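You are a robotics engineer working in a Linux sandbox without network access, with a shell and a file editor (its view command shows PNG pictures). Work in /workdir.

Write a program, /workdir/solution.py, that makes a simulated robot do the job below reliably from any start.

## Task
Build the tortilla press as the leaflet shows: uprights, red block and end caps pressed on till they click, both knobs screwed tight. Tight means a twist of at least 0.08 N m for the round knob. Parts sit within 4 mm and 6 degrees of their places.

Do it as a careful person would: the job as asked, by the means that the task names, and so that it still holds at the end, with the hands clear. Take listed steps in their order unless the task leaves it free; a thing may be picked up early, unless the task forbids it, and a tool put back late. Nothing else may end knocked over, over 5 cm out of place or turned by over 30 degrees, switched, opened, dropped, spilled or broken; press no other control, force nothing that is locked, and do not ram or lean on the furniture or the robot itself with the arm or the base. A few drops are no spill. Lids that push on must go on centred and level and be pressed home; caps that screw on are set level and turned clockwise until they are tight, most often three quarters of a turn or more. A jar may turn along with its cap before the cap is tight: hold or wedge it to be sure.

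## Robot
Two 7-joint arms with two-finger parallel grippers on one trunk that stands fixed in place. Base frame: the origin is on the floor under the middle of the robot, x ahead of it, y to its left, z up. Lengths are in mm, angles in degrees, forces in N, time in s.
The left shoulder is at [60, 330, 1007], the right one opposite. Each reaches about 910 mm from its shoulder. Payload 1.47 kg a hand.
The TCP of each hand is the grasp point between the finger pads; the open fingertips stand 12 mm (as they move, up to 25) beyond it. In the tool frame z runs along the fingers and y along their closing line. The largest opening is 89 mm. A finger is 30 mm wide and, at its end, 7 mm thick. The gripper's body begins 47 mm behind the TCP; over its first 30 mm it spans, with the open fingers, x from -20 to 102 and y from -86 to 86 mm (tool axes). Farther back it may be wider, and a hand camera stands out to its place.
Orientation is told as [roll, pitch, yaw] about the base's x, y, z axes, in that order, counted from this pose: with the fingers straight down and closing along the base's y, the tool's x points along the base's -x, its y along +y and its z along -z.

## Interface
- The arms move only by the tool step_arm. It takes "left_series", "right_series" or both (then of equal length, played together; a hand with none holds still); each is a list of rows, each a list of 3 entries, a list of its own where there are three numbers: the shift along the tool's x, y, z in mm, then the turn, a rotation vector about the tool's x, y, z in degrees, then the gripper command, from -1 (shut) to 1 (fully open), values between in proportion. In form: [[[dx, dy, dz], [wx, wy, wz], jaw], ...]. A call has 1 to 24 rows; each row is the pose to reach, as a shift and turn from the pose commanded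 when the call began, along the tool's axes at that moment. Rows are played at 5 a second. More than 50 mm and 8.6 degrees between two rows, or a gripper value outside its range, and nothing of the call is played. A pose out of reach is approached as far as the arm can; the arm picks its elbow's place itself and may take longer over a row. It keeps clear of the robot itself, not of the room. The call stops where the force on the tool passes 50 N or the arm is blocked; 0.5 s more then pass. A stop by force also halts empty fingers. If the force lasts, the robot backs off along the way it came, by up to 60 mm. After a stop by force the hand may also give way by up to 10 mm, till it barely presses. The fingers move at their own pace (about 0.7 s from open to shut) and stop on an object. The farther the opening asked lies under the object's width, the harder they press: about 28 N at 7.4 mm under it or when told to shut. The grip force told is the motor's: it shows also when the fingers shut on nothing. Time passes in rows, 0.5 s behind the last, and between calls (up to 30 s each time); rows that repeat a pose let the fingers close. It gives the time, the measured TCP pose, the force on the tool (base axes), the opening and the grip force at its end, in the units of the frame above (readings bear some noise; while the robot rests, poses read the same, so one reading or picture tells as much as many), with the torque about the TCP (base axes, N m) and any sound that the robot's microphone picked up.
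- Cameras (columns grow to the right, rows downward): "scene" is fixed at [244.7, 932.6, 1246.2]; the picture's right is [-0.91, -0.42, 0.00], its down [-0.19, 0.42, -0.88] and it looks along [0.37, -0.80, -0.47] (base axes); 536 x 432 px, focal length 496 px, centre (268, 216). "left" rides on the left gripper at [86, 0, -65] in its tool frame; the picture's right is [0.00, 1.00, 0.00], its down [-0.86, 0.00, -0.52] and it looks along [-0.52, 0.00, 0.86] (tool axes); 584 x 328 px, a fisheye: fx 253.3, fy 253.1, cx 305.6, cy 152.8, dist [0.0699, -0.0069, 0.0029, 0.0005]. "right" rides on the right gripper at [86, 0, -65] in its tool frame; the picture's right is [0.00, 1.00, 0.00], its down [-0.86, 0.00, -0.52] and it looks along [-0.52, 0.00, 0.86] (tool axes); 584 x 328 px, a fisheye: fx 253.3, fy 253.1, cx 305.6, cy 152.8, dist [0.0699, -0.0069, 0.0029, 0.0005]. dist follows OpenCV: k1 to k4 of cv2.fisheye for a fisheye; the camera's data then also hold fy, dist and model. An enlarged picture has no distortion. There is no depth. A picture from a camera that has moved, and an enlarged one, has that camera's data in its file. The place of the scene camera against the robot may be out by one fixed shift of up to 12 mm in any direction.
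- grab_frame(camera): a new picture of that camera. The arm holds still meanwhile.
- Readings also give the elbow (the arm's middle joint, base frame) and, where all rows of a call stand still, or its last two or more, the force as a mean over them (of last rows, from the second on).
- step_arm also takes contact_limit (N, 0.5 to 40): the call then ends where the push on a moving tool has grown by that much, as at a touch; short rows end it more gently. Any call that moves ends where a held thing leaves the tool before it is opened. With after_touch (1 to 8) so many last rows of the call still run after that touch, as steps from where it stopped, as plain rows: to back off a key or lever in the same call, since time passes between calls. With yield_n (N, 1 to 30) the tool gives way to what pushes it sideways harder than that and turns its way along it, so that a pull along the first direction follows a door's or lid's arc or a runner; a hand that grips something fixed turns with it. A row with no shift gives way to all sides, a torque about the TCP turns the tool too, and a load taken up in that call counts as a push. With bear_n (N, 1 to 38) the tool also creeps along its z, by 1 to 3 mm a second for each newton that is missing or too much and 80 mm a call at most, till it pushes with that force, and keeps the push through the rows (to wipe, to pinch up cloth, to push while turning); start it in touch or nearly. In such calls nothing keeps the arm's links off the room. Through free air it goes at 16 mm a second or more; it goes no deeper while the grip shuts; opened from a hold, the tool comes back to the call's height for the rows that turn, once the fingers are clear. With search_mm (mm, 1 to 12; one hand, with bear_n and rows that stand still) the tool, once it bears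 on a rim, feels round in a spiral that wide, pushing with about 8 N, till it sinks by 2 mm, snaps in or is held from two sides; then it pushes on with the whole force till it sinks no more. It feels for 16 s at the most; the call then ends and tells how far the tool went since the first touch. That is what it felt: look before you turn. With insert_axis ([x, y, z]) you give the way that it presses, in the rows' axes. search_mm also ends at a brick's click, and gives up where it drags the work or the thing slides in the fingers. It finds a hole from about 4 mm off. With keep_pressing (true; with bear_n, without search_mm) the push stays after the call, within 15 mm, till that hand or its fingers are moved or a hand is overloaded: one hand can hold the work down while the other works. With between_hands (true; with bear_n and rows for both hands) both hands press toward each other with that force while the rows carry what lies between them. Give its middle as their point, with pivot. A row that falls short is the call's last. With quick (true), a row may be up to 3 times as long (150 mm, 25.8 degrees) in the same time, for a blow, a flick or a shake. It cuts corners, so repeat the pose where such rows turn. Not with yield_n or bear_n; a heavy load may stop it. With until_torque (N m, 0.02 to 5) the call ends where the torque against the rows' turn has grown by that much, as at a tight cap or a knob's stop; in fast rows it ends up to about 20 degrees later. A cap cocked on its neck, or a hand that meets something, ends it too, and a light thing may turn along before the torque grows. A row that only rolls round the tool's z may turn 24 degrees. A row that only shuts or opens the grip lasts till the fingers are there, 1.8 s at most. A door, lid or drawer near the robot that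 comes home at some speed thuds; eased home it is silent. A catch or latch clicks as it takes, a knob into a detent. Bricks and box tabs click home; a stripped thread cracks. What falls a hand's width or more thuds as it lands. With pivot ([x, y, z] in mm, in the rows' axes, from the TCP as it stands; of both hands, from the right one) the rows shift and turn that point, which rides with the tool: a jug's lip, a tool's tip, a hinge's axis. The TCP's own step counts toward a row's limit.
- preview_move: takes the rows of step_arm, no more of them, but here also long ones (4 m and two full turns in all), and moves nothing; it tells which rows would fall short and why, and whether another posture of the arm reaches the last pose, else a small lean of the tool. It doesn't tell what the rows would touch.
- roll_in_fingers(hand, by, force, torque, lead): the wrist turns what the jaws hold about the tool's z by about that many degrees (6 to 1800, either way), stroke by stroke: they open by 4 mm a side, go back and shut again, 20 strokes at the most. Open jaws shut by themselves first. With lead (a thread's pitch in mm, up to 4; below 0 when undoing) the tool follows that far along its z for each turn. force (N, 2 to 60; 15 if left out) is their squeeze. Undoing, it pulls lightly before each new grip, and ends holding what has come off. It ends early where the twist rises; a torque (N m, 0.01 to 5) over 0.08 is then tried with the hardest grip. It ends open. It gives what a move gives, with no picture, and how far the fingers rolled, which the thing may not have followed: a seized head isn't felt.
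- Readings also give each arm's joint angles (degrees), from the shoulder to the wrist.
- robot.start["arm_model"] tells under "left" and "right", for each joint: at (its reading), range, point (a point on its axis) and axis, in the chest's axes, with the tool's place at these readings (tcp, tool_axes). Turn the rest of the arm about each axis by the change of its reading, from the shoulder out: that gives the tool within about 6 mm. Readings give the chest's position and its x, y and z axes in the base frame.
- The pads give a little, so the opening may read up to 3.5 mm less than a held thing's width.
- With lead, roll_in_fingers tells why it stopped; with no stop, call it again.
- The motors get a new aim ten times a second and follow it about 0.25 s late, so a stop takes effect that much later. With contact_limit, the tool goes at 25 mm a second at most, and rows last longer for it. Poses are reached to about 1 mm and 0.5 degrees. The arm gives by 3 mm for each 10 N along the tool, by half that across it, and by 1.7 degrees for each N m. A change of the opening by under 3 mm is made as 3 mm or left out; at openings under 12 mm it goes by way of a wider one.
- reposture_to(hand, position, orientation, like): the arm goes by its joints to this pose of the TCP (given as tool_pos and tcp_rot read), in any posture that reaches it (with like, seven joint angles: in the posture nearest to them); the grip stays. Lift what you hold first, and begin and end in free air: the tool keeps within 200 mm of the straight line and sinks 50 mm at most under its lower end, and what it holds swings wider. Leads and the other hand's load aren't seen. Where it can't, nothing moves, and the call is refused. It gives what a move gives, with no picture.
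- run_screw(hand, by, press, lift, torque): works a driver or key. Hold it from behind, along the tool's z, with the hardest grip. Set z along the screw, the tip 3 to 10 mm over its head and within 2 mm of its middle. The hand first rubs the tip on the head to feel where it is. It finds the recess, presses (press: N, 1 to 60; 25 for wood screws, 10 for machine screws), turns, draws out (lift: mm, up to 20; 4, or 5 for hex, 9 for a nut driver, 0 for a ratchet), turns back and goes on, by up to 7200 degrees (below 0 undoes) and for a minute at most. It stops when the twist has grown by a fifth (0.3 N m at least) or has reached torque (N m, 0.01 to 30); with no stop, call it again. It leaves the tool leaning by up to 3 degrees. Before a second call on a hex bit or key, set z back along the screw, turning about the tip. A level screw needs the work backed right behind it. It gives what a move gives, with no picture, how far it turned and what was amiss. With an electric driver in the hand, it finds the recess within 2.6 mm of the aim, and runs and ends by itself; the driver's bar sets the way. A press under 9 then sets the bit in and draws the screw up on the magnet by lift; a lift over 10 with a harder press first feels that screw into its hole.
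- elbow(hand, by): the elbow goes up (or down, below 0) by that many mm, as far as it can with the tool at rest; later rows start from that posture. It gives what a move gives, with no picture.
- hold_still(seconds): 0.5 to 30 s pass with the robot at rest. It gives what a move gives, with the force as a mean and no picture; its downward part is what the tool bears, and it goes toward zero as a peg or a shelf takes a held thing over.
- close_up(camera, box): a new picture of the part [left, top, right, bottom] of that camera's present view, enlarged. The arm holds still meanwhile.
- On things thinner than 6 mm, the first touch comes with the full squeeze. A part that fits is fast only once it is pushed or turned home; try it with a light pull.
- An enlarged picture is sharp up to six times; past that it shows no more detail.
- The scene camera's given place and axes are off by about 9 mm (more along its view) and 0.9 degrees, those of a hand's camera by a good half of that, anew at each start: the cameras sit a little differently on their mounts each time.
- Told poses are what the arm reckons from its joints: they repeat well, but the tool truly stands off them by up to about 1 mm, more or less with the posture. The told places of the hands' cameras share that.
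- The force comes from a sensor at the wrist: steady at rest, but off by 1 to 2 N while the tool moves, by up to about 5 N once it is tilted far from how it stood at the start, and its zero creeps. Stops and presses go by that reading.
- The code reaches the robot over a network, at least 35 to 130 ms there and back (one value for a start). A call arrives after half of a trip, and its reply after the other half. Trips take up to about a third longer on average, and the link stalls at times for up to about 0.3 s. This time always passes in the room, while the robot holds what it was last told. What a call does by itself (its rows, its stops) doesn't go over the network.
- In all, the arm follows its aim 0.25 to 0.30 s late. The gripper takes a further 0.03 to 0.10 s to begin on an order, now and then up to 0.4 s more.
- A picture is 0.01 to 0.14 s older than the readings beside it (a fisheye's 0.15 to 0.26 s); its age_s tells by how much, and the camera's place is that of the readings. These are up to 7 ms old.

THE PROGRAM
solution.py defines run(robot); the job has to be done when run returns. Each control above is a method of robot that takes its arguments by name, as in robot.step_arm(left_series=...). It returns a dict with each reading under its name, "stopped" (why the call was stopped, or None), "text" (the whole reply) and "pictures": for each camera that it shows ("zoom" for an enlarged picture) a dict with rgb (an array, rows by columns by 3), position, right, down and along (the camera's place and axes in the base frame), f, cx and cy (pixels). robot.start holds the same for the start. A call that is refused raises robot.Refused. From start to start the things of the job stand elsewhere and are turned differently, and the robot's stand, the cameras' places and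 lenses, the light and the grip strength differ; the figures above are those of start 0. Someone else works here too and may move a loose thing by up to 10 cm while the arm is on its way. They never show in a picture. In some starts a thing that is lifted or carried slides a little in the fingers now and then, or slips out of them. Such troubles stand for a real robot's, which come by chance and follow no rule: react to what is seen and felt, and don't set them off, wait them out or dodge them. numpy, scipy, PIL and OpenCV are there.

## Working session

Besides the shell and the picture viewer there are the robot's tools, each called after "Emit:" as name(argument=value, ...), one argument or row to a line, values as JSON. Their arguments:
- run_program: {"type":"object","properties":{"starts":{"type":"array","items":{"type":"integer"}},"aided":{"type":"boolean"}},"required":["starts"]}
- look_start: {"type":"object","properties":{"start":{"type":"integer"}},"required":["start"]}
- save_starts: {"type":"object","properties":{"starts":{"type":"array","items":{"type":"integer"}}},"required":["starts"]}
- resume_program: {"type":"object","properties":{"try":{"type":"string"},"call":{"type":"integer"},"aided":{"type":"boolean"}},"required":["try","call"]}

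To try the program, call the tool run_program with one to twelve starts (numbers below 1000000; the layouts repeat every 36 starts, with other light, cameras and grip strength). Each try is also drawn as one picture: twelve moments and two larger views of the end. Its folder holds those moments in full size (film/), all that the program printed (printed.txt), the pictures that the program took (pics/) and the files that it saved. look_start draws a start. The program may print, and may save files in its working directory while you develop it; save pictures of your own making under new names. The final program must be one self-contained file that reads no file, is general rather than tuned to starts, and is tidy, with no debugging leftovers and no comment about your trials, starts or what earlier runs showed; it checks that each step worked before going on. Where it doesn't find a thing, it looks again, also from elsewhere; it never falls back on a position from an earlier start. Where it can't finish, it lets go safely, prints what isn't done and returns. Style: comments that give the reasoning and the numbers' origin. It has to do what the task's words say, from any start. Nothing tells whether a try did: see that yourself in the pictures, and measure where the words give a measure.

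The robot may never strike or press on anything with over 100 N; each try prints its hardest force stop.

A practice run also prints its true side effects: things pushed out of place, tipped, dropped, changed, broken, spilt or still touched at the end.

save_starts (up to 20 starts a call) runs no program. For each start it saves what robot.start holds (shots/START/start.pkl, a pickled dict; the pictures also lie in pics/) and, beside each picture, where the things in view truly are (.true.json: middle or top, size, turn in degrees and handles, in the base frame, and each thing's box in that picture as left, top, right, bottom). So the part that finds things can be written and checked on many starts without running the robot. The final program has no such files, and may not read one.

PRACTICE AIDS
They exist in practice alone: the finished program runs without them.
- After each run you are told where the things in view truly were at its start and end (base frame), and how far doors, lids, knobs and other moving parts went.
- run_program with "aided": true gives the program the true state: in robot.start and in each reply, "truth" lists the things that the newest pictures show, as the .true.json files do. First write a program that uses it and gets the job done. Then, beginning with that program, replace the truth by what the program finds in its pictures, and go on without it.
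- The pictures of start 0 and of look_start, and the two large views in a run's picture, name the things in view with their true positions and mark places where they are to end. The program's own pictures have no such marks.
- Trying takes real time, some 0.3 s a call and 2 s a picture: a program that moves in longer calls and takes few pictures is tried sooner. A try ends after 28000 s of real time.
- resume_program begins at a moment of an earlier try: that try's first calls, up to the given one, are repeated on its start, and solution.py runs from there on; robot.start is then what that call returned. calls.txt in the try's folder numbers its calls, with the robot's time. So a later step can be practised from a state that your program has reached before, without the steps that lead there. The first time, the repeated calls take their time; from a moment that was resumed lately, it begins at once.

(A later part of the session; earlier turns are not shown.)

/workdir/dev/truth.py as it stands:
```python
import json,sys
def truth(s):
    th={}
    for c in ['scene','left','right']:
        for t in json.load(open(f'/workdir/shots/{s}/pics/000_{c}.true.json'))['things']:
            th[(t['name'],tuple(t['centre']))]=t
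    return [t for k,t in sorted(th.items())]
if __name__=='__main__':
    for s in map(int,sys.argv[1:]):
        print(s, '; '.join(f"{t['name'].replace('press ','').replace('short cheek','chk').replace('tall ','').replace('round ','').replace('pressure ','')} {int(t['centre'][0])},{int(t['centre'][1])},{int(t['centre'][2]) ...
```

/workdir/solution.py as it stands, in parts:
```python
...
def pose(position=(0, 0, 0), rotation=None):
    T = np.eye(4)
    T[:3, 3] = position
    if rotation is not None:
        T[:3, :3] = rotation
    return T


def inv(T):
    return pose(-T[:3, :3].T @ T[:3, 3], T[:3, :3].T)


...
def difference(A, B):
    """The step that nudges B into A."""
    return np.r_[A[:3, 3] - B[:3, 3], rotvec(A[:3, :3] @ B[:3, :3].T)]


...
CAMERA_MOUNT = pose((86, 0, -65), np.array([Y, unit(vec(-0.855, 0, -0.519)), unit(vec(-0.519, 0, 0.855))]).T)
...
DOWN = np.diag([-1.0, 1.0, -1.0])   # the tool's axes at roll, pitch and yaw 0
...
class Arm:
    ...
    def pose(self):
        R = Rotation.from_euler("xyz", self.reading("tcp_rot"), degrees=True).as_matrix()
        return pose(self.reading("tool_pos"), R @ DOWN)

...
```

```bash
cd /workdir; cat src/d_vision.py src/e_arm.py dev/debug.py dev/build.py dev/x1.py
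```

```text
# ----------------------------------------------------------------------------
# Pictures, and fitting a shape's edges to them
# ----------------------------------------------------------------------------
class View:
    """An enlarged picture of a hand's camera: a plain pinhole picture."""

    def __init__(self, picture, arm):
        self.arm, self.hand = arm, hand_shape(arm.opening)
        axes = np.array([picture["right"], picture["down"], picture["along"]], float).T
        self.told = pose(picture["position"], Rotation.from_matrix(axes).as_matrix())
        self.tool = self.told @ inv(CAMERA_MOUNT)
        self.focal, self.centre = picture["f"], vec(picture["cx"], picture["cy"]) - 0.5
        self.rgb = np.asarray(picture["rgb"])
        self.size = vec(*self.rgb.shape[1::-1])

    @property
    def camera(self):
        return self.told @ self.arm.mount_error

    def project(self, points):
        q = apply(inv(self.camera), points)
        return q[..., :2] / np.maximum(q[..., 2:], 1) * self.focal + self.centre

    def shows(self, points, border=3, screens=()):
        """Which points are in the picture and behind neither the fingers nor one of the screens."""
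        uv, eye = self.project(points), self.camera[:3, 3]
        seen = ((uv > border) & (uv < self.size - 1 - border)).all(1)
        for shape, T, grow in [(self.hand, self.tool, 1.5)] + [(shape, T, -0.3) for shape, T in screens]:
            back = inv(T)
            seen[seen] = ~shape.hides(apply(back, points[seen]), apply(back, eye), grow)
        return seen

    def blurred(self, sigma):
        return cv2.GaussianBlur(self.rgb.astype(np.float32), (0, 0), sigma)


def sample(image, uv):
    uv = np.clip(uv, -1e4, 1e4).astype(np.float32)
    return cv2.remap(image, uv[..., 0], uv[..., 1], cv2.INTER_LINEAR, borderMode=cv2.BORDER_REPLICATE)


def contrast(slope):
    """The strength of a relative change of colour. Shadows change only the brightness, so hue counts more."""
    bright = slope.mean(-1, keepdims=True)
    return np.sqrt(bright[..., 0] ** 2 + 4 * ((slope - bright) ** 2).sum(-1))


class Crossings:
    """What a picture shows across each visible edge sample of a group of shapes, within span mm."""

    def __init__(self, view, members, T, screens, span):
        self.view = view
        eye = view.camera[:3, 3]
        self.scale = view.focal / max(apply(inv(view.camera), apply(T @ members[0][1], members[0][0].middle))[2], 60)
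        step = max(1.0, span * self.scale / 9)
        self.steps = step * np.arange(-9, 10) if step > 1 else np.arange(-np.ceil(span * self.scale) - 2, np.ceil(span * self.scale) + 3)
        columns = []
        for k, (shape, place) in enumerate(members):
            points, along, weight, kind, inward = shape.edges(apply(inv(T @ place), eye))
            others = [(s, T @ p) for s, p in members[:k] + members[k + 1:]]
            seen = view.shows(apply(T @ place, points), 4, list(screens) + others)
            R = place[:3, :3].T
            columns.append([c[seen] for c in (apply(place, points), along @ R, weight, kind, inward @ R)])
        self.points, along, self.weight, kind, inward = (np.concatenate(c) for c in zip(*columns))
        if not len(self.points):
            return
        self.uv = view.project(apply(T, self.points))
        tangent = unit(view.project(apply(T, self.points + along)) - self.uv)
        self.normal = np.c_[-tangent[:, 1], tangent[:, 0]]
        image = view.blurred(max(0.8, 0.6 * step))
        across = np.r_[self.steps[0] - step, self.steps, self.steps[-1] + step]
        line = self.uv[:, None] + across[None, :, None] * self.normal[:, None]
        colours = np.mean([sample(image, line + k * tangent[:, None]) for k in (-3, -1.5, 0, 1.5, 3)], 0)
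        slope = (colours[:, 2:] - colours[:, :-2]) / (colours[:, 2:] + colours[:, :-2] + 40)
        strength = contrast(slope)
        # A shiny rod has bright streaks of its own, so only its change from grey to wood counts.
        strength[kind == METAL] = 1.5 * np.abs(slope[..., 0] - slope[..., 2])[kind == METAL]
        darker = np.sign(((view.project(apply(T, self.points + unit(inward))) - self.uv) * self.normal).sum(1))
        strength[(kind == HOLE)[:, None] & (slope.mean(-1) * darker[:, None] > 0)] *= 0.2
        before, after = np.roll(strength, 1, 1), np.roll(strength, -1, 1)
        is_peak = (strength >= before) & (strength > after)
        is_peak[:, [0, -1]] = False
        self.peaks = self.steps + step * np.clip(0.5 * (before - after) / np.minimum(before + after - 2 * strength, -1e-9), -1, 1)
        # Grain and noise give about 0.01, the faintest true edges 0.02, dark parts 0.1 and more.
        self.merit = is_peak * strength ** 2 / (strength ** 2 + 0.025 ** 2) * (0.6 + 0.4 * strength / strength.max(1, keepdims=True).clip(1e-6))

    def match(self, T, spread):
        """For each sample, the way in mm to the best edge within about spread mm, and that edge's merit."""
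        now = ((self.view.project(apply(T, self.points)) - self.uv) * self.normal).sum(1)
        ways = (self.peaks - now[:, None]) / self.scale
        merit = self.merit * np.exp(-0.5 * (ways / max(spread, 1 / self.scale)) ** 2)
        rows, best = np.arange(len(now)), merit.argmax(1)
        return ways[rows, best], merit[rows, best]

    def slopes(self, T):
        """How each sample moves across its edge with a nudge of the group, and with one of the camera."""
        camera = self.view.camera
        world = apply(T, self.points)
        q = apply(inv(camera), world)
        g = np.c_[self.normal, -(self.normal * q[:, :2]).sum(1) / q[:, 2]] * self.view.focal / self.scale / q[:, 2:]
        outer = g @ camera[:3, :3].T
        return np.c_[outer, np.radians(np.cross(world - T[:3, 3], outer)), -g, -np.radians(np.cross(q, g))]


def fit(members, T, views, spread, spans=(6, 3, 1.5), screens=(), calibrate=False):
    """Moves a group of (shape, place) from T till its edges lie on those in the views.
    spread: how far T may be off, three lengths and three angles about the outer axes.
    With calibrate, the mounting error of the views' camera is found along with it.
    Returns the pose and the share of the visible edges that were found there, 0 to 1."""
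    start, count = T, 12 if calibrate else 6
    prior = 1 / np.r_[spread, 5, 5, 5, 1, 1, 1][:count] ** 2
    for span in spans:
        sets = [Crossings(view, members, T, screens, span) for view in views]
        sets = [c for c in sets if len(c.points) > 5]
        if not sets:
            return T, 0.0
        for share in (0.6, 0.45, 0.3, 0.3):
            offset = np.r_[difference(T, start), difference(views[0].arm.mount_error, np.eye(4))][:count]
            H, b = np.diag(prior), -prior * offset
            for c in sets:
                way, merit = c.match(T, share * span)
                # Errors of neighbouring samples go together: a picture is worth about 40 readings of 0.25 mm.
                w = c.weight * merit / (1 + (way / (0.3 * span)) ** 2) * min(1, 40 / c.weight.sum()) / 0.25 ** 2
                J = c.slopes(T)[:, :count]
                H, b = H + J.T @ (J * w[:, None]), b + J.T @ (w * way)
            step = np.linalg.solve(H, b)
            T = nudged(T, step[:6])
            if calibrate:
                views[0].arm.mount_error = views[0].arm.mount_error @ nudged(np.eye(4), step[6:])
    found = sum(c.weight @ c.match(T, 0.5 * spans[-1])[1] for c in sets)
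    return T, found / sum(c.weight.sum() for c in sets)


def alone(shape):
    return [(shape, np.eye(4))]


# ----------------------------------------------------------------------------
# The arms
# ----------------------------------------------------------------------------
DOWN = np.diag([-1.0, 1.0, -1.0])   # the tool's axes at roll, pitch and yaw 0
UPPER_ARM, FOREARM = 297.7, 351.2   # these four lengths are those of robot.start["arm_model"]
WRIST_BACK, WRIST_ASIDE = 247.0, 76.0


class Trouble(Exception):
    """A step did not work out."""


def hand_rotation(twist, swing=(0, 0, 0)):
    """The fingers down and turned by twist about the vertical, then swung by a level rotation vector."""
    return turn(swing, 1) @ turn(Z, twist) @ DOWN


def twist_and_swing(R):
    swing = aligning(-Z, R[:, 2])
    return heading(swing.T @ R @ DOWN @ X), rotvec(swing)


class Arm:
    def __init__(self, link, side):
        self.link, self.side = link, side
        self.sign = 1 if side == "left" else -1
        start = link.robot.start
        self.shoulder = vec(*start["chest position"]) + start["arm_model"][side]["point"][0]
        self.lens = {key: start["pictures"][side][key] for key in ("f", "fy", "cx", "cy", "dist")}
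        self.picture_size = start["pictures"][side]["rgb"].shape[1::-1]
        self.mount_error = np.eye(4)
        self.jaw = 1.0
        self.held, self.in_hand = None, None    # a Thing, and its pose in the tool frame

    def reading(self, name):
        return np.array(self.link.last[f"{self.side}_{name}"], float)

    @property
    def pose(self):
        R = Rotation.from_euler("xyz", self.reading("tcp_rot"), degrees=True).as_matrix()
        return pose(self.reading("tool_pos"), R @ DOWN)

    @property
    def opening(self):
        return float(self.reading("opening"))

    @property
    def force(self):
        return self.reading("contact_force")

    def posture(self, tools):
        """For a stack of tool poses: the share of the arm's length needed, the last joint's angle
        (about the tool's z, 0 with the camera away from the shoulder) and the wrist's place."""
        z, hub = tools[..., :3, 2], tools[..., :3, 3] - WRIST_BACK * tools[..., :3, 2]
        out = hub - self.shoulder
        ahead = unit(np.cross(z, np.cross(Z, out)))
        wrist = hub - WRIST_ASIDE * ahead
        stretch = np.linalg.norm(wrist - self.shoulder, axis=-1) / (UPPER_ARM + FOREARM)
        x = tools[..., :3, 0]
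        return stretch, np.degrees(np.arctan2((np.cross(ahead, x) * z).sum(-1), (ahead * x).sum(-1))), wrist

    def rows(self, poses):
        here = self.pose
        local = [inv(here) @ T for T in poses]
        return [[T[:3, 3].tolist(), rotvec(T[:3, :3]).tolist(), self.jaw] for T in local]

    def follow(self, poses, **options):
        """Plays poses, one a row, and tells why the arm stopped short, if it did."""
        for k in range(0, len(poses), 22):
            chunk = list(poses[k:k + 22])
            # The arm ends up to 1 mm off its aim; a row more keeps the first step of a call legal.
            chunk = line_poses(self.pose, chunk[0], 49, 8.4)[-2:] + chunk[1:]
            stopped = self.link.call("step_arm", **{self.side + "_series": self.rows(chunk)}, **options)["stopped"]
            if stopped:
                return stopped
        return None

    def move(self, T, step=45, **options):
        return self.follow(line_poses(self.pose, T, step), **options)

    def shift(self, offset, step=45, **options):
        return self.move(shifted(self.pose, offset), step, **options)

    def stay(self, count=1, **options):
        return self.link.call("step_arm", **{self.side + "_series": self.rows([self.pose] * count)}, **options)

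    def set_jaw(self, opening):
        """Takes effect with the next rows."""
        self.jaw = float(np.clip(2 * opening / FULL_OPENING - 1, -1, 1))

    def grip(self, opening):
        self.set_jaw(opening)
        self.stay()

    def look(self, point, radius):
        """An enlarged picture of so many mm around a point."""
        if self.link.moved:     # a picture is up to 0.26 s old, and the arm settles for some tenths more
            self.link.call("hold_still", seconds=0.5)
        q = apply(inv(self.pose @ CAMERA_MOUNT), point)
        x, y = q[:2] / max(q[2], 30)
        half = float(np.clip(radius * np.linalg.norm(q) / max(q[2], 30) ** 2, 0.2, 0.9))
        # The picture comes square, as wide as the box, so a flat box can reach past the fisheye's top.
        lens = self.lens
        K = np.array([[lens["f"], 0, lens["cx"]], [0, lens["fy"], lens["cy"]], [0, 0, 1]])
        ends = cv2.fisheye.distortPoints(np.array([[[x - half, y], [x + half, y]]]), K, vec(*lens["dist"]))[0]
        width, height = self.picture_size
        left = int(np.clip(ends[0, 0], 0, width - 60))
        right = int(np.clip(ends[1, 0], left + 60, width))
        row = int(np.clip(ends[:, 1].mean(), 8, height - 8))
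        reply = self.link.call("close_up", camera=self.side, box=[left, row - 8, right, row + 8])
        return View(reply["pictures"]["zoom"], self)


def line_poses(A, B, step, degrees=8.0):
    """Even steps from A to B, without A."""
    way = difference(B, A)
    count = int(max(1, np.ceil(np.linalg.norm(way[:3]) / step), np.ceil(np.linalg.norm(way[3:]) / degrees)))
    return [nudged(A, way * k / count) for k in range(1, count + 1)]


class Link:
    """Makes the calls and keeps the newest readings."""

    def __init__(self, robot):
        self.robot, self.last, self.moved = robot, robot.start, False
        self.clicks = 0

    def call(self, name, **arguments):
        reply = getattr(self.robot, name)(**arguments)
        if "left_tool_pos" in reply:
            self.last = reply
        self.moved = name not in ("hold_still", "close_up")
        self.clicks += "click" in reply["text"].lower()
        trace_call(self, name, arguments, reply)  # DEBUG
        return reply


# ---- development aids (not part of the final program) ----
import pickle, time, traceback, os
CALLS = [0]
def log(*a):
    with open("log.txt", "a") as f:
        f.write(" ".join(np.array2string(x, precision=1, suppress_small=True) if isinstance(x, np.ndarray) else f"{x:.2f}" if isinstance(x, float) else str(x) for x in a) + "\n")
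def pp(T):
    return np.array2string(T[:3, 3], precision=1, suppress_small=True) + np.array2string(Rotation.from_matrix(T[:3, :3]).as_euler("xyz", degrees=True), precision=1, suppress_small=True)
def trace_call(link, name, args, reply):
    CALLS[0] += 1
    extra = [l for l in reply["text"].split("\n") if not l.startswith(("left_", "right_", "chest", "t:", "left joints", "right joints"))]
    s = f"#{CALLS[0]} t={link.last['t']} {name} " + str({k: (len(v) if k.endswith('series') else np.round(v, 2).tolist() if isinstance(v, (list, float)) else v) for k, v in args.items()})
    if name not in ("close_up", "hold_still", "preview_move"):
        for h in ("left", "right"):
            if h + "_series" in args or args.get("hand") == h:
                s += f" {h[0]} p={reply[h+'_tool_pos']} r={reply[h+'_tcp_rot']} F={reply[h+'_contact_force']} M={reply[h+'_torque']} o={reply[h+'_opening']} g={reply[h+'_finger_force']} q={np.round(reply[h+'_joint angles']).astype(int).tolist()}"
    if name == "close_up":
        side = args["camera"]
        with open("views.txt", "a") as f: f.write(f"{CALLS[0]} {side} {link.last[side + '_opening']}\n")
        extra = []
    with open("calls_log.txt", "a") as f: f.write(s + (" || " + " | ".join(extra) if extra else "") + "\n")
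    if reply.get("truth"): link.truth = reply["truth"]
def overlay(name, views, items, scale=0.75):
    from PIL import Image
    ims = []
    for v in views:
        im = np.ascontiguousarray(v.rgb.copy())
        for shape, T in items:
            P = apply(T, shape.edges(apply(inv(T), v.camera[:3, 3]))[0])
            P = P[v.shows(P, 0, [(s, t) for s, t in items if t is not T])]
            for u in v.project(P): cv2.circle(im, (int(u[0] * 16), int(u[1] * 16)), 14, (0, 255, 255), -1, cv2.LINE_AA, 4)
        ims.append(cv2.resize(im, None, fx=scale, fy=scale, interpolation=cv2.INTER_AREA))
    Image.fromarray(np.hstack(ims)).save(name if "/" in name else f"ov_{CALLS[0]:03d}_{name.replace(' ', '_')}.jpg", quality=88)
"""build.py [final | extra files...]: concatenates src/*.py into solution.py"""
import sys, glob
args = sys.argv[1:]
parts = [open(f).read() for f in sorted(glob.glob('/workdir/src/*.py'))]
text = "".join(parts)
if args[:1] == ['final']:
    text = "".join(l for l in text.splitlines(True) if not l.rstrip().endswith('# DEBUG'))
else:
    text += open('/workdir/dev/debug.py').read() + "".join("\n\n" + open(f).read() for f in args)
open('/workdir/solution.py', 'w').write(text)
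compile(text, 'solution.py', 'exec')
print(len(text.splitlines()), 'lines')
def run(robot):
    link = Link(robot); L, R = Arm(link, "left"), Arm(link, "right")
    L.move(pose((400, 400, 1000), hand_rotation(100)))
    R.move(pose((450, -330, 1000), hand_rotation(-100)))
    R.move(pose((450, -330, 1000), hand_rotation(-180)))
    for T in (pose((700, -330, 850), hand_rotation(-180)), pose((860, -330, 800), hand_rotation(-180)), pose((860, -270, 770), hand_rotation(-180, (0, -25, 0)))):
        r = link.call("preview_move", right_series=R.rows([T])); log(r.keys(), r["text"], R.posture(T)[:2])
    # posture model against the true joints, in leaning poses
    for p, tw, sw in (((550, -105, 900), -180, (0, -45, 0)), ((550, -105, 900), -90, (0, -45, 0)), ((550, -105, 900), 0, (0, -45, 0)), ((550, -105, 900), 0, (0, -60, 0)),
                      ((550, -105, 900), -90, (0, -60, 0)), ((550, -105, 900), -180, (0, -60, 0)), ((480, -200, 900), -180, (0, -45, 0)), ((480, -200, 900), -180, (45, 0, 0)),
                      ((600, -300, 900), -180, (-45, 0, 0)), ((500, -300, 900), -180, (0, 30, 0)), ((860, -330, 900), -180, (0, -28, 0)), ((500, -330, 950), -180, (0, 0, 0)),
                      ((500, -330, 950), -90, (0, 0, 0)), ((500, -330, 950), 0, (0, 0, 0)), ((500, -330, 950), 20, (0, 0, 0))):
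        T = pose(p, hand_rotation(tw, sw)); st = R.move(T)
        log(p, tw, sw, st, np.array(gap(R.pose, T)), np.array(R.posture(T)[:2]) * (100, 1), R.reading("joint angles"), R.reading("elbow"))
    r = link.call("reposture_to", hand="right", position=[500, -330, 950], orientation=[0, 0, 60]); log(R.reading("joint angles"), r["t"])
    # small corrections
    T = shifted(R.pose, (3, 2, 1))
    for k in range(4):
        R.move(T); log(difference(R.pose, T)); link.call("hold_still", seconds=0.5); log("  ", difference(R.pose, T))
    T = shifted(R.pose, (-30, 20, -30))
    for k in range(3):
        R.move(T); log(difference(R.pose, T)); link.call("hold_still", seconds=0.5); log("  ", difference(R.pose, T))
```

View /workdir/dev/leaf0.png

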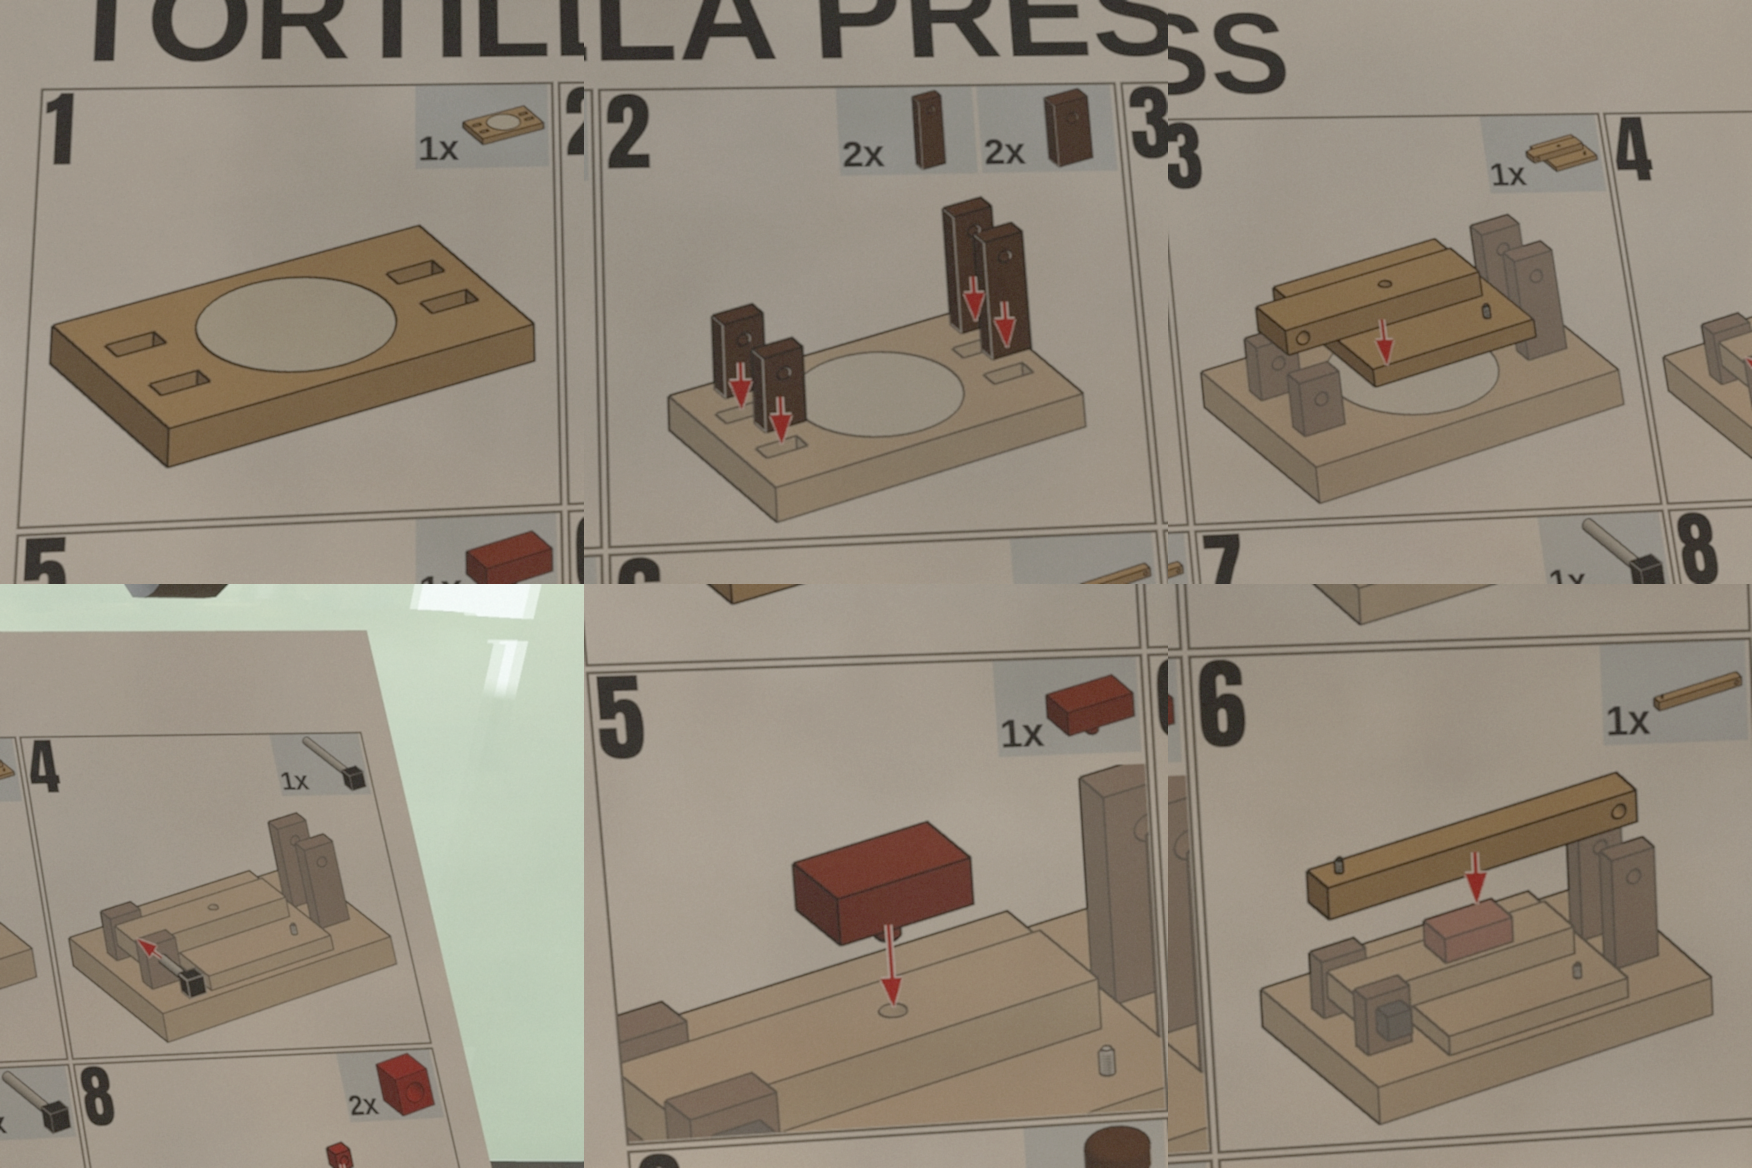

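```bash
cd /workdir; python3 dev/truth.py 5 0 | cut -c1-200; cat dev/mont.py; ls shots/5 shots/5/pics; cat shots/5/pics/*scene*.true.json | head -c 2500
```

```text
5 long pin 558,-312,760 y-92 t90 top770; base 545,-38,757 y-5 t0 top774; lever 489,-454,768 y162 t0 top787; plate 654,387,769 y-30 t0 top788; block 630,198,769 y0 t0 top786; knob 522,218,766 y75 t0 to
0 long pin 649,-197,760 y-90 t90 top770; base 651,66,757 y76 t0 top774; lever 626,-433,767 y66 t4 top793; plate 660,489,769 y59 t0 top788; block 730,298,769 y0 t0 top786; knob 510,528,756 y-82 t0 top7
import sys
from PIL import Image, ImageDraw
# usage: mont.py out cols scale rot files...
out, cols, scale, rot = sys.argv[1], int(sys.argv[2]), float(sys.argv[3]), int(sys.argv[4])
ims = []
for f in sys.argv[5:]:
    im = Image.open(f).convert("RGB")
    if rot: im = im.rotate(rot, expand=True)
    im = im.resize((int(im.width*scale), int(im.height*scale)), Image.LANCZOS)
    ImageDraw.Draw(im).text((3,3), "/".join(f.split("/")[-3:]).replace("/pics","").replace(".png",""), fill=(255,255,0))
    ims.append(im)
w = max(i.width for i in ims); h = max(i.height for i in ims)
rows = (len(ims)+cols-1)//cols
M = Image.new("RGB", (w*cols, h*rows))
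for k, i in enumerate(ims): M.paste(i, (w*(k%cols), h*(k//cols)))
M.save(out)
shots/5:
pics
start.pkl

shots/5/pics:
000_left.json
000_left.png
000_left.true.json
000_right.json
000_right.png
000_right.true.json
000_scene.json
000_scene.png
000_scene.true.json
{"time_s": 0.0, "things": [{"name": "press base", "centre": [545.0, -38.0, 757.0], "size": [280.0, 170.0, 34.0], "yaw": -5.0, "tilt": 0, "foot_top_z": [740.0, 774.0], "box": [165, 207, 306, 261]}, {"name": "press plate", "centre": [654.0, 387.0, 769.0], "size": [195.0, 150.0, 38.0], "yaw": -30.0, "tilt": 0, "foot_top_z": [750.0, 788.0], "box": [180, 171, 246, 192]}, {"name": "press lever", "centre": [489.0, -454.0, 768.0], "size": [255.0, 30.0, 37.0], "yaw": 162.0, "tilt": 0, "foot_top_z": [750.0, 787.0], "box": [223, 306, 400, 348]}, {"name": "long pin", "centre": [558.0, -312.0, 760.0], "size": [20.0, 20.0, 110.0], "yaw": -92.0, "tilt": 90, "foot_top_z": [750.0, 770.0], "box": [272, 271, 330, 292]}, {"name": "short pin", "centre": [549.0, -366.0, 760.0], "size": [20.0, 20.0, 96.0], "yaw": -92.0, "tilt": 90, "foot_top_z": [750.0, 770.0], "box": [286, 285, 340, 307]}, {"name": "short cheek", "centre": [366.0, 327.0, 756.0], "size": [36.0, 18.0, 68.0], "yaw": -1.0, "tilt": 90, "foot_top_z": [740.0, 772.0], "box": [113, 191, 131, 209]}, {"name": "short cheek", "centre": [455.0, 345.0, 759.0], "size": [36.0, 18.0, 68.0], "yaw": 171.0, "tilt": 90, "foot_top_z": [750.0, 768.0], "box": [145, 187, 160, 200]}, {"name": "tall post", "centre": [786.0, -409.0, 749.0], "size": [36.0, 18.0, 112.0], "yaw": 75.0, "tilt": 90, "foot_top_z": [740.0, 758.0], "box": [403, 269, 470, 292]}, {"name": "tall post", "centre": [775.0, -355.0, 749.0], "size": [36.0, 18.0, 112.0], "yaw": 80.0, "tilt": 90, "foot_top_z": [740.0, 758.0], "box": [380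, 259, 442, 281]}, {"name": "pressure block", "centre": [630.0, 198.0, 769.0], "size": [56.0, 32.0, 33.0], "yaw": 0.0, "tilt": 0, "foot_top_z": [753.0, 786.0], "box": [217, 187, 240, 199]}, {"name": "red end cap", "centre": [433.0, -307.0, 760.0], "size": [20.0, 20.0, 18.0], "yaw": -92.0, "tilt": 90, "foot_top_z": [750.0, 770.0], "box": [230, 284, 244, 302]}, {"name": "red end cap", "centre": [431.0, -361.0, 760.0], "size": [20.0, 20.0, 18.0], "yaw": -92.0, "tilt": 90, "foot_top_z": [750.0, 770.0], "box": [242, 299, 257, 318]}, {"name": "round knob", "centre": [522.0, 218.0, 766.0], "size": [30.0, 30.0, 32.0], "yaw": 75.0, "tilt": 0, "foot_top_z": [750.0, 782.0], "box": [183, 193, 194, 206]}, {"name": "round knob", "centre": [713.0, 217.0, 757.0], "size": [30.0, 30.0, 32.0], "yaw": 89.0, "tilt": 106, "foot_top_z": [736.0, 778.0], "box": [246, 189, 259, 200]}, {"name": "press plate board", "centre": [540.0, 285.0, 750.0], "size": [240.0, 330.0,
```

View /workdir/dev/leaf1.png

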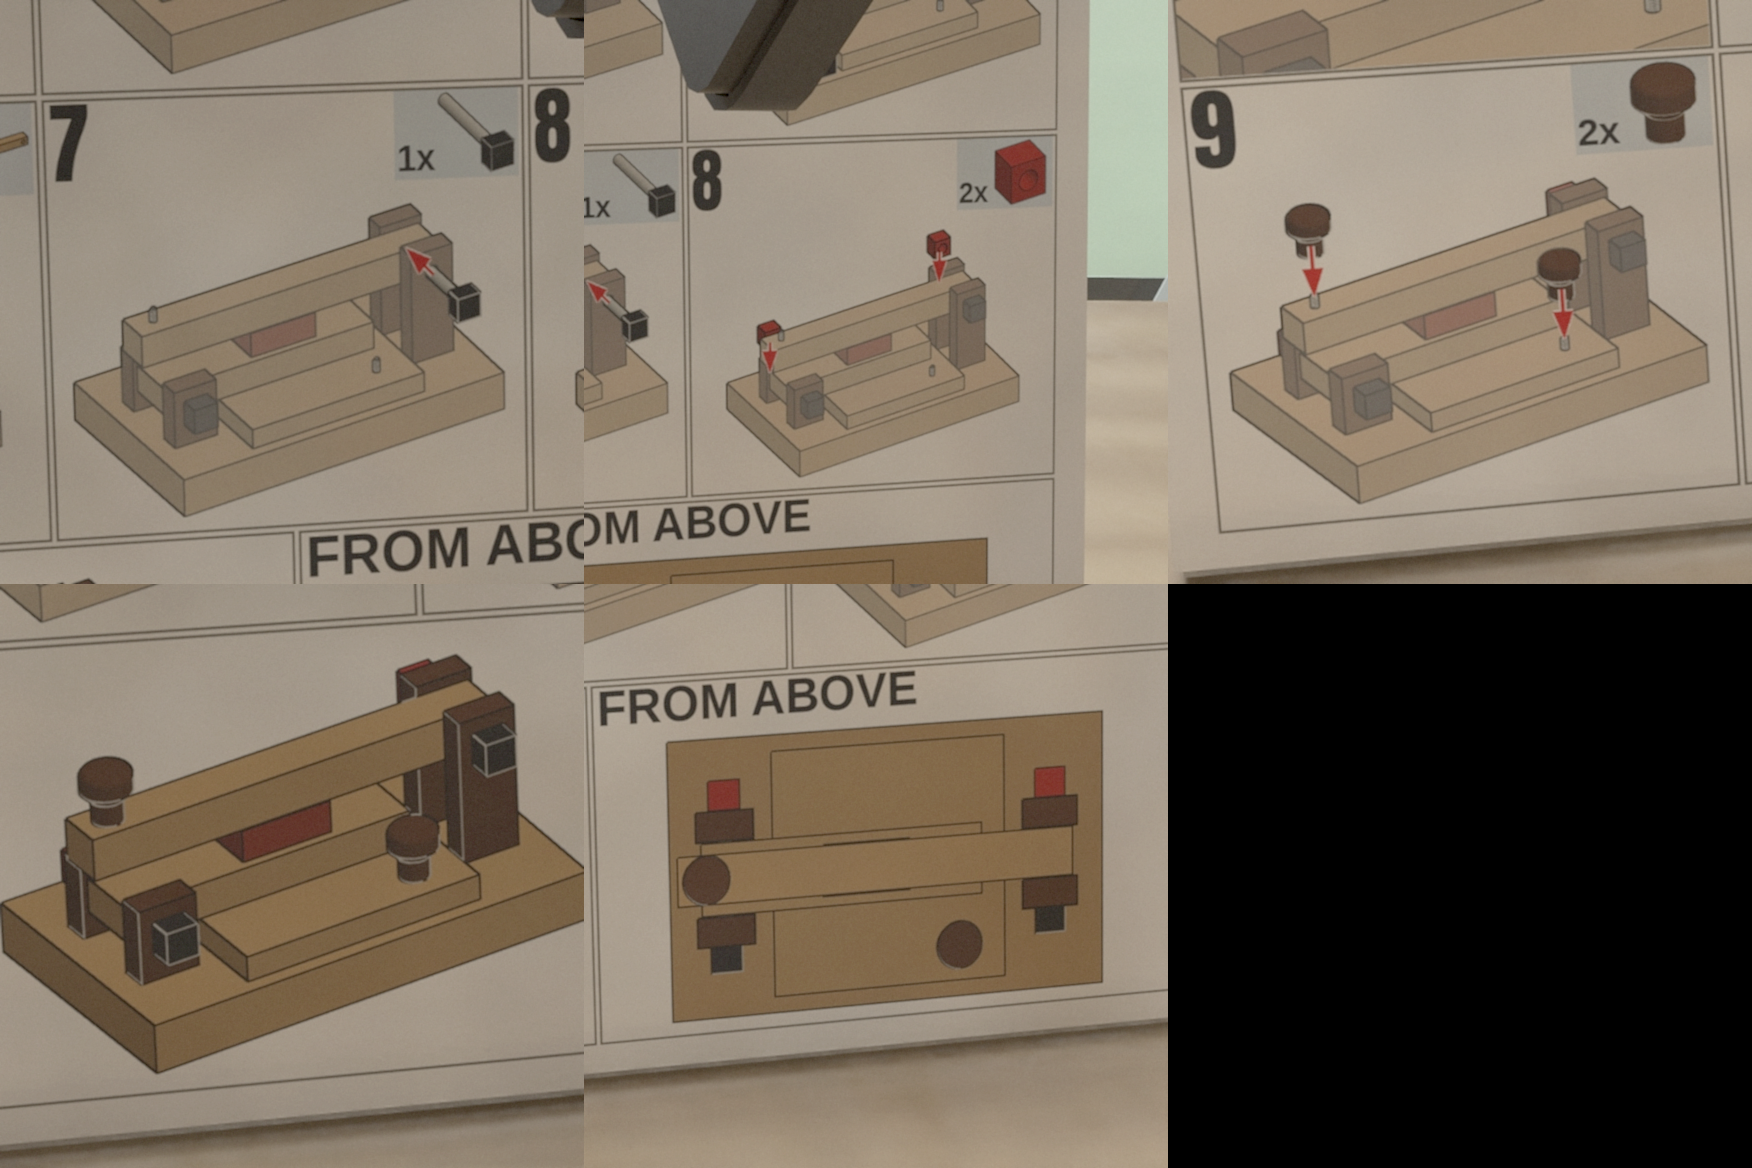

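```bash
cd /workdir; python3 dev/mont.py /tmp/m.png 3 1.1 0 shots/{0,1,4,5,12,21}/pics/000_scene.png; python3 - <<'E'
import pickle
s=pickle.load(open('shots/5/start.pkl','rb'))
print(s.keys())
import json
print(json.dumps(s['arm_model'],default=lambda x:x.tolist())[:2500])
print({k:(v if k!='rgb' else v.shape) for k,v in s['pictures']['left'].items()})
print(s['text'][:1500])
E
cat shots/5/pics/000_scene.true.json | python3 -c "
import json,sys
for t in json.load(sys.stdin)['things']: print(t)" | cut -c1-220 | tail -8
```

```text
dict_keys(['stopped', 'text', 't', 'left_tool_pos', 'left_tcp_rot', 'left_contact_force', 'left_torque', 'left_opening', 'left_finger_force', 'left_joint angles', 'left_elbow', 'right_tool_pos', 'right_tcp_rot', 'right_contact_force', 'right_torque', 'right_opening', 'right_finger_force', 'right_joint angles', 'right_elbow', 'chest position', 'chest axes', 'pictures', 'arm_model'])
{"left": {"at": [36.66, -24.25, -15.85, 123.54, -6.55, 79.95, -156.68], "range": [[-175.0, 175.0], [-116.0, 118.0], [-175.0, 175.0], [-3.0, 181.0], [-175.0, 175.0], [-95.0, 178.0], [-175.0, 175.0]], "point": [[60.0, 330.0, 0.0], [60.0, 330.0, 0.0], [-36.5, 401.8, 267.2], [9.0, 385.9, 287.9], [334.6, 255.3, 303.9], [334.6, 255.3, 303.9], [404.4, 225.3, 206.9]], "axis": [[0.0, 0.0, -1.0], [0.5971, 0.8022, 0.0], [0.3294, -0.2452, -0.9118], [0.3746, 0.9204, -0.1122], [-0.9044, 0.3894, 0.1745], [0.3954, 0.9185, 0.0001], [0.0, -0.0001, 1.0]], "slides": [false, false, false, false, false, false, false], "tcp": [404.4, 225.3, 57.1], "tool_axes": [[-1.0, -0.0005, 0.0], [-0.0005, 1.0, 0.0001], [0.0, 0.0001, -1.0]]}, "right": {"at": [83.37, -17.06, -49.43, 112.69, -13.02, 78.87, -142.23], "range": [[-175.0, 175.0], [-116.0, 118.0], [-175.0, 175.0], [-3.0, 181.0], [-175.0, 175.0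], [-95.0, 178.0], [-175.0, 175.0]], "point": [[60.0, -330.0, 0.0], [60.0, -330.0, 0.0], [50.1, -415.4, 280.1], [93.5, -387.6, 290.1], [381.3, -186.6, 298.2], [381.3, -186.6, 298.2], [441.3, -139.9, 201.2]], "axis": [[0.0, 0.0, 1.0], [-0.9933, 0.1154, 0.0], [-0.0338, -0.2914, 0.956], [-0.5622, 0.7964, 0.2228], [0.7754, 0.6013, -0.1927], [-0.6125, 0.7905, 0.0019], [-0.0009, 0.0017, -1.0]], "slides": [false, false, false, false, false, false, false], "tcp": [441.2, -139.6, 51.4], "tool_axes": [[-1.0, 0.0, 0.0009], [0.0, 1.0, 0.0017], [-0.0009, 0.0017, -1.0]]}}
{'position': array([ 318.5,  224.6, 1129.1]), 'right': array([-3.0e-04,  1.0e+00,  2.7e-03]), 'down': array([ 0.8564, -0.0012,  0.5163]), 'along': array([ 0.5163,  0.0025, -0.8564]), 'f': 253.3, 'cx': 305.6, 'cy': 152.8, 'fy': 253.1, 'dist': array([ 0.0699, -0.0069,  0.0029,  0.0005]), 'model': 'fisheye', 'age_s': 0.197, 'rgb': (328, 584, 3)}
t: 0.0
left_tool_pos: [404.2, 225.2, 1064.3]
left_tcp_rot: [0.0, 0.0, 0.1]
left_contact_force: [0.0, 0.0, 0.0]
left_torque: [0.0, 0.0, 0.0]
left_opening: 88.8
left_finger_force: 0.0
left_joint angles: [36.7, -24.2, -15.9, 123.5, -6.5, 79.9, -156.7]
left_elbow: [8.6, 385.9, 1294.8]
right_tool_pos: [441.4, -139.3, 1058.4]
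right_tcp_rot: [0.1, 0.1, 0.0]
right_contact_force: [0.0, 0.0, 0.0]
right_torque: [0.0, 0.0, 0.0]
right_opening: 88.8
right_finger_force: 0.1
right_joint angles: [83.4, -17.1, -49.4, 112.7, -13.0, 78.9, -142.2]
right_elbow: [93.9, -388.2, 1296.9]
chest position: [0.1, -0.1, 1007.1]
chest axes: [[1.0, 0.0004, 0.0], [-0.0004, 1.0, 0.0], [0.0, 0.0, 1.0]]
{'name': 'tall post', 'centre': [775.0, -355.0, 749.0], 'size': [36.0, 18.0, 112.0], 'yaw': 80.0, 'tilt': 90, 'foot_top_z': [740.0, 758.0], 'box': [380, 259, 442, 281]}
{'name': 'pressure block', 'centre': [630.0, 198.0, 769.0], 'size': [56.0, 32.0, 33.0], 'yaw': 0.0, 'tilt': 0, 'foot_top_z': [753.0, 786.0], 'box': [217, 187, 240, 199]}
{'name': 'red end cap', 'centre': [433.0, -307.0, 760.0], 'size': [20.0, 20.0, 18.0], 'yaw': -92.0, 'tilt': 90, 'foot_top_z': [750.0, 770.0], 'box': [230, 284, 244, 302]}
{'name': 'red end cap', 'centre': [431.0, -361.0, 760.0], 'size': [20.0, 20.0, 18.0], 'yaw': -92.0, 'tilt': 90, 'foot_top_z': [750.0, 770.0], 'box': [242, 299, 257, 318]}
{'name': 'round knob', 'centre': [522.0, 218.0, 766.0], 'size': [30.0, 30.0, 32.0], 'yaw': 75.0, 'tilt': 0, 'foot_top_z': [750.0, 782.0], 'box': [183, 193, 194, 206]}
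{'name': 'round knob', 'centre': [713.0, 217.0, 757.0], 'size': [30.0, 30.0, 32.0], 'yaw': 89.0, 'tilt': 106, 'foot_top_z': [736.0, 778.0], 'box': [246, 189, 259, 200]}
{'name': 'press plate board', 'centre': [540.0, 285.0, 750.0], 'size': [240.0, 330.0, 20.0], 'yaw': -90.0, 'tilt': 0, 'foot_top_z': [740.0, 760.0], 'box': [127, 186, 256, 222]}
{'name': 'cork rest', 'centre': [630.0, 198.0, 758.0], 'size': [32.0, 56.0, 16.0], 'yaw': -90.0, 'tilt': 0, 'foot_top_z': [750.0, 766.0], 'box': [217, 197, 240, 205]}
```

View /tmp/m.png

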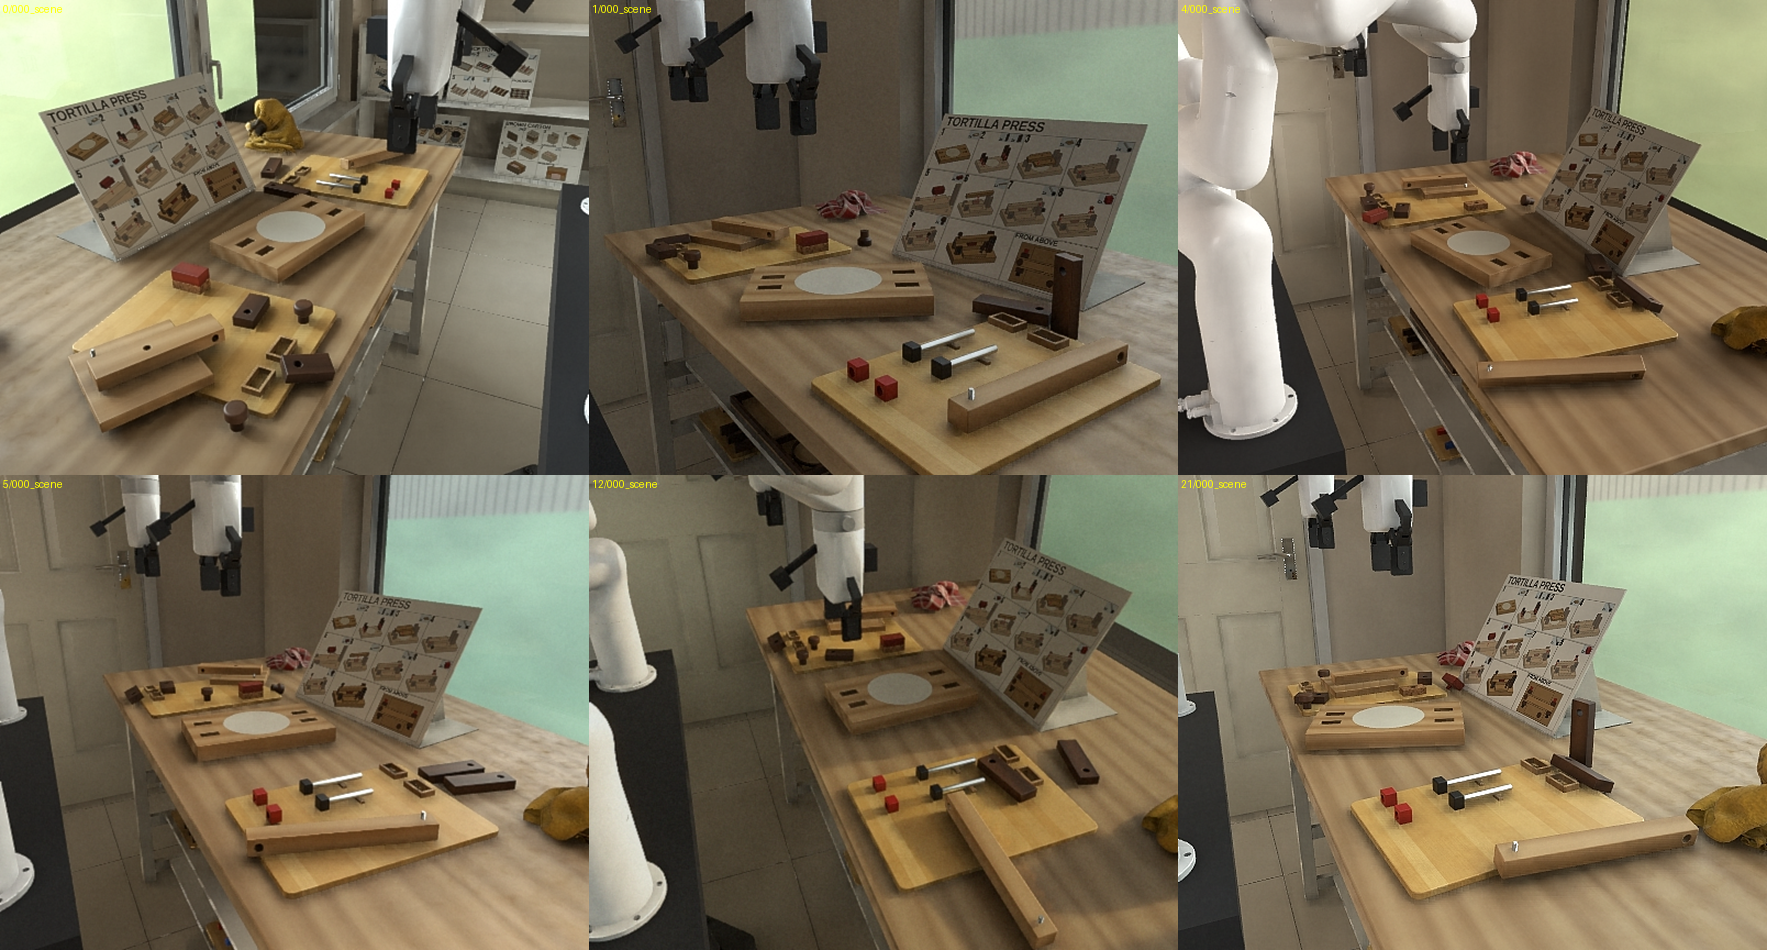

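```bash
cd /workdir; python3 dev/build.py >/dev/null; python3 - <<'E'
import pickle, numpy as np
exec(open('solution.py').read())
for n in range(0,24,3):
    s=pickle.load(open(f'shots/{n}/start.pkl','rb'))
    for side in ('left','right'):
        p=s['pictures'][side]
        R=Rotation.from_euler("xyz", s[side+"_tcp_rot"], degrees=True).as_matrix()@DOWN
        M=inv(pose(s[side+'_tool_pos'],R))@pose(p['position'],Rotation.from_matrix(np.array([p['right'],p['down'],p['along']]).T).as_matrix())
        print(n,side,np.round(difference(M,CAMERA_MOUNT),2),p['f'],p['cx'],p['cy'],p['rgb'].shape)
E
head -5 runs/009_start5/calls.txt; tail -3 runs/009_start5/calls.txt; tail -2 runs/009_start5/calls_log.txt | cut -c1-200; tail -14 runs/009_start5/log.txt; python3 -c "
import json
for t in json.load(open('shots/5/pics/000_scene.true.json'))['things']: print(t['name'],end='; ')
print([t for t in json.load(open('shots/5/pics/000_scene.true.json'))['things'] if 'leaf' in t['name'] or 'board' in t['name']])"; cat dev/truth.py
```

```text
0 left [-0.23  0.1   0.    0.01  0.12 -0.07] 253.3 305.6 152.8 (328, 584, 3)
0 right [ 0.2  -0.1  -0.9   0.03  0.05 -0.11] 253.3 305.6 152.8 (328, 584, 3)
3 left [-0.9  -0.8   2.2   0.03  0.15 -0.  ] 253.3 305.6 152.8 (328, 584, 3)
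3 right [ 0.2   0.   -1.3   0.01  0.15 -0.02] 253.3 305.6 152.8 (328, 584, 3)
6 left [ 0.9  -0.1   0.1   0.01  0.15 -0.05] 253.3 305.6 152.8 (328, 584, 3)
6 right [ 0.29  0.25 -0.75  0.07  0.16  0.03] 253.3 305.6 152.8 (328, 584, 3)
9 left [ 1.    0.35 -0.4  -0.07  0.07 -0.01] 253.3 305.6 152.8 (328, 584, 3)
9 right [ 0.2   0.02 -0.9  -0.04  0.07  0.05] 253.3 305.6 152.8 (328, 584, 3)
12 left [ 0.4  -0.5  -0.1   0.    0.18  0.14] 253.3 305.6 152.8 (328, 584, 3)
12 right [ 0.28  0.05 -1.15 -0.01  0.16  0.17] 253.3 305.6 152.8 (328, 584, 3)
15 left [ 0.19 -0.19 -0.05 -0.01  0.17 -0.09] 253.3 305.6 152.8 (328, 584, 3)
15 right [ 0.4   0.1  -0.8  -0.06  0.15 -0.11] 253.3 305.6 152.8 (328, 584, 3)
18 left [-0.4   0.1  -0.3  -0.07  0.21  0.09] 253.3 305.6 152.8 (328, 584, 3)
18 right [ 0.   -0.1  -1.1  -0.02  0.24  0.06] 253.3 305.6 152.8 (328, 584, 3)
21 left [ 0.3   0.46 -0.5  -0.03  0.2   0.01] 253.3 305.6 152.8 (328, 584, 3)
21 right [ 0.4   0.31 -0.7   0.02  0.1   0.08] 253.3 305.6 152.8 (328, 584, 3)
1 3.2 s step_arm
2 6.6 s step_arm
3 9.4 s step_arm
4 9.5 s preview_move
5 9.5 s preview_move
34 63.0 s hold_still
35 63.8 s step_arm
36 64.8 s hold_still
#35 t=63.8 step_arm {'right_series': 1} r p=[473.6, -308.9, 922.0] r=[-0.1, 0.0, 59.6] F=[-0.1, 0.0, 0.0] M=[0.01, -0.01, 0.0] o=88.8 g=0.1 q=[-6, -8, 8, 133, 1, 54, 122]
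#36 t=64.8 hold_still {'seconds': 0.5}
[ 0.3  0.1  0.4  0.  -0.   0.1]
   [ 0.3  0.   0.4  0.  -0.   0.1]
[ 0.3  0.   0.4  0.  -0.   0.1]
   [ 0.3  0.   0.4  0.  -0.   0.1]
[-0.6  0.4 -0.7  0.  -0.   0.1]
   [-0.6  0.3 -0.7  0.  -0.   0.1]
[ 0.4 -0.4  0.2  0.  -0.  -0.4]
   [ 0.4 -0.3  0.2  0.  -0.  -0.4]
[-0.4  0.1 -0.3 -0.1 -0.1 -0. ]
   [-0.3  0.1 -0.2 -0.   0.1  0. ]
[-0.4  0.1 -0.3 -0.   0.1  0. ]
   [-0.4  0.1 -0.3 -0.   0.1  0. ]
[ 0.4 -0.6  0.9 -0.   0.1  0. ]
   [ 0.4 -0.5  0.9 -0.   0.1  0. ]
press base; press plate; press lever; long pin; short pin; short cheek; short cheek; tall post; tall post; pressure block; red end cap; red end cap; round knob; round knob; press plate board; cork rest; [{'name': 'press plate board', 'centre': [540.0, 285.0, 750.0], 'size': [240.0, 330.0, 20.0], 'yaw': -90.0, 'tilt': 0, 'foot_top_z': [740.0, 760.0], 'box': [127, 186, 256, 222]}]
import json,sys
def truth(s):
    th={}
    for c in ['scene','left','right']:
        for t in json.load(open(f'/workdir/shots/{s}/pics/000_{c}.true.json'))['things']:
            th[(t['name'],tuple(t['centre']))]=t
    return [t for k,t in sorted(th.items())]
if __name__=='__main__':
    for s in map(int,sys.argv[1:]):
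        print(s, '; '.join(f"{t['name'].replace('press ','').replace('short cheek','chk').replace('tall ','').replace('round ','').replace('pressure ','')} {int(t['centre'][0])},{int(t['centre'][1])},{int(t['centre'][2])} y{int(t['yaw'])} t{t['tilt']} top{int(t['foot_top_z'][1])}" for t in truth(s) if t['name'] not in('cork rest','press plate board','press lever board','short pin','red end cap')))
```

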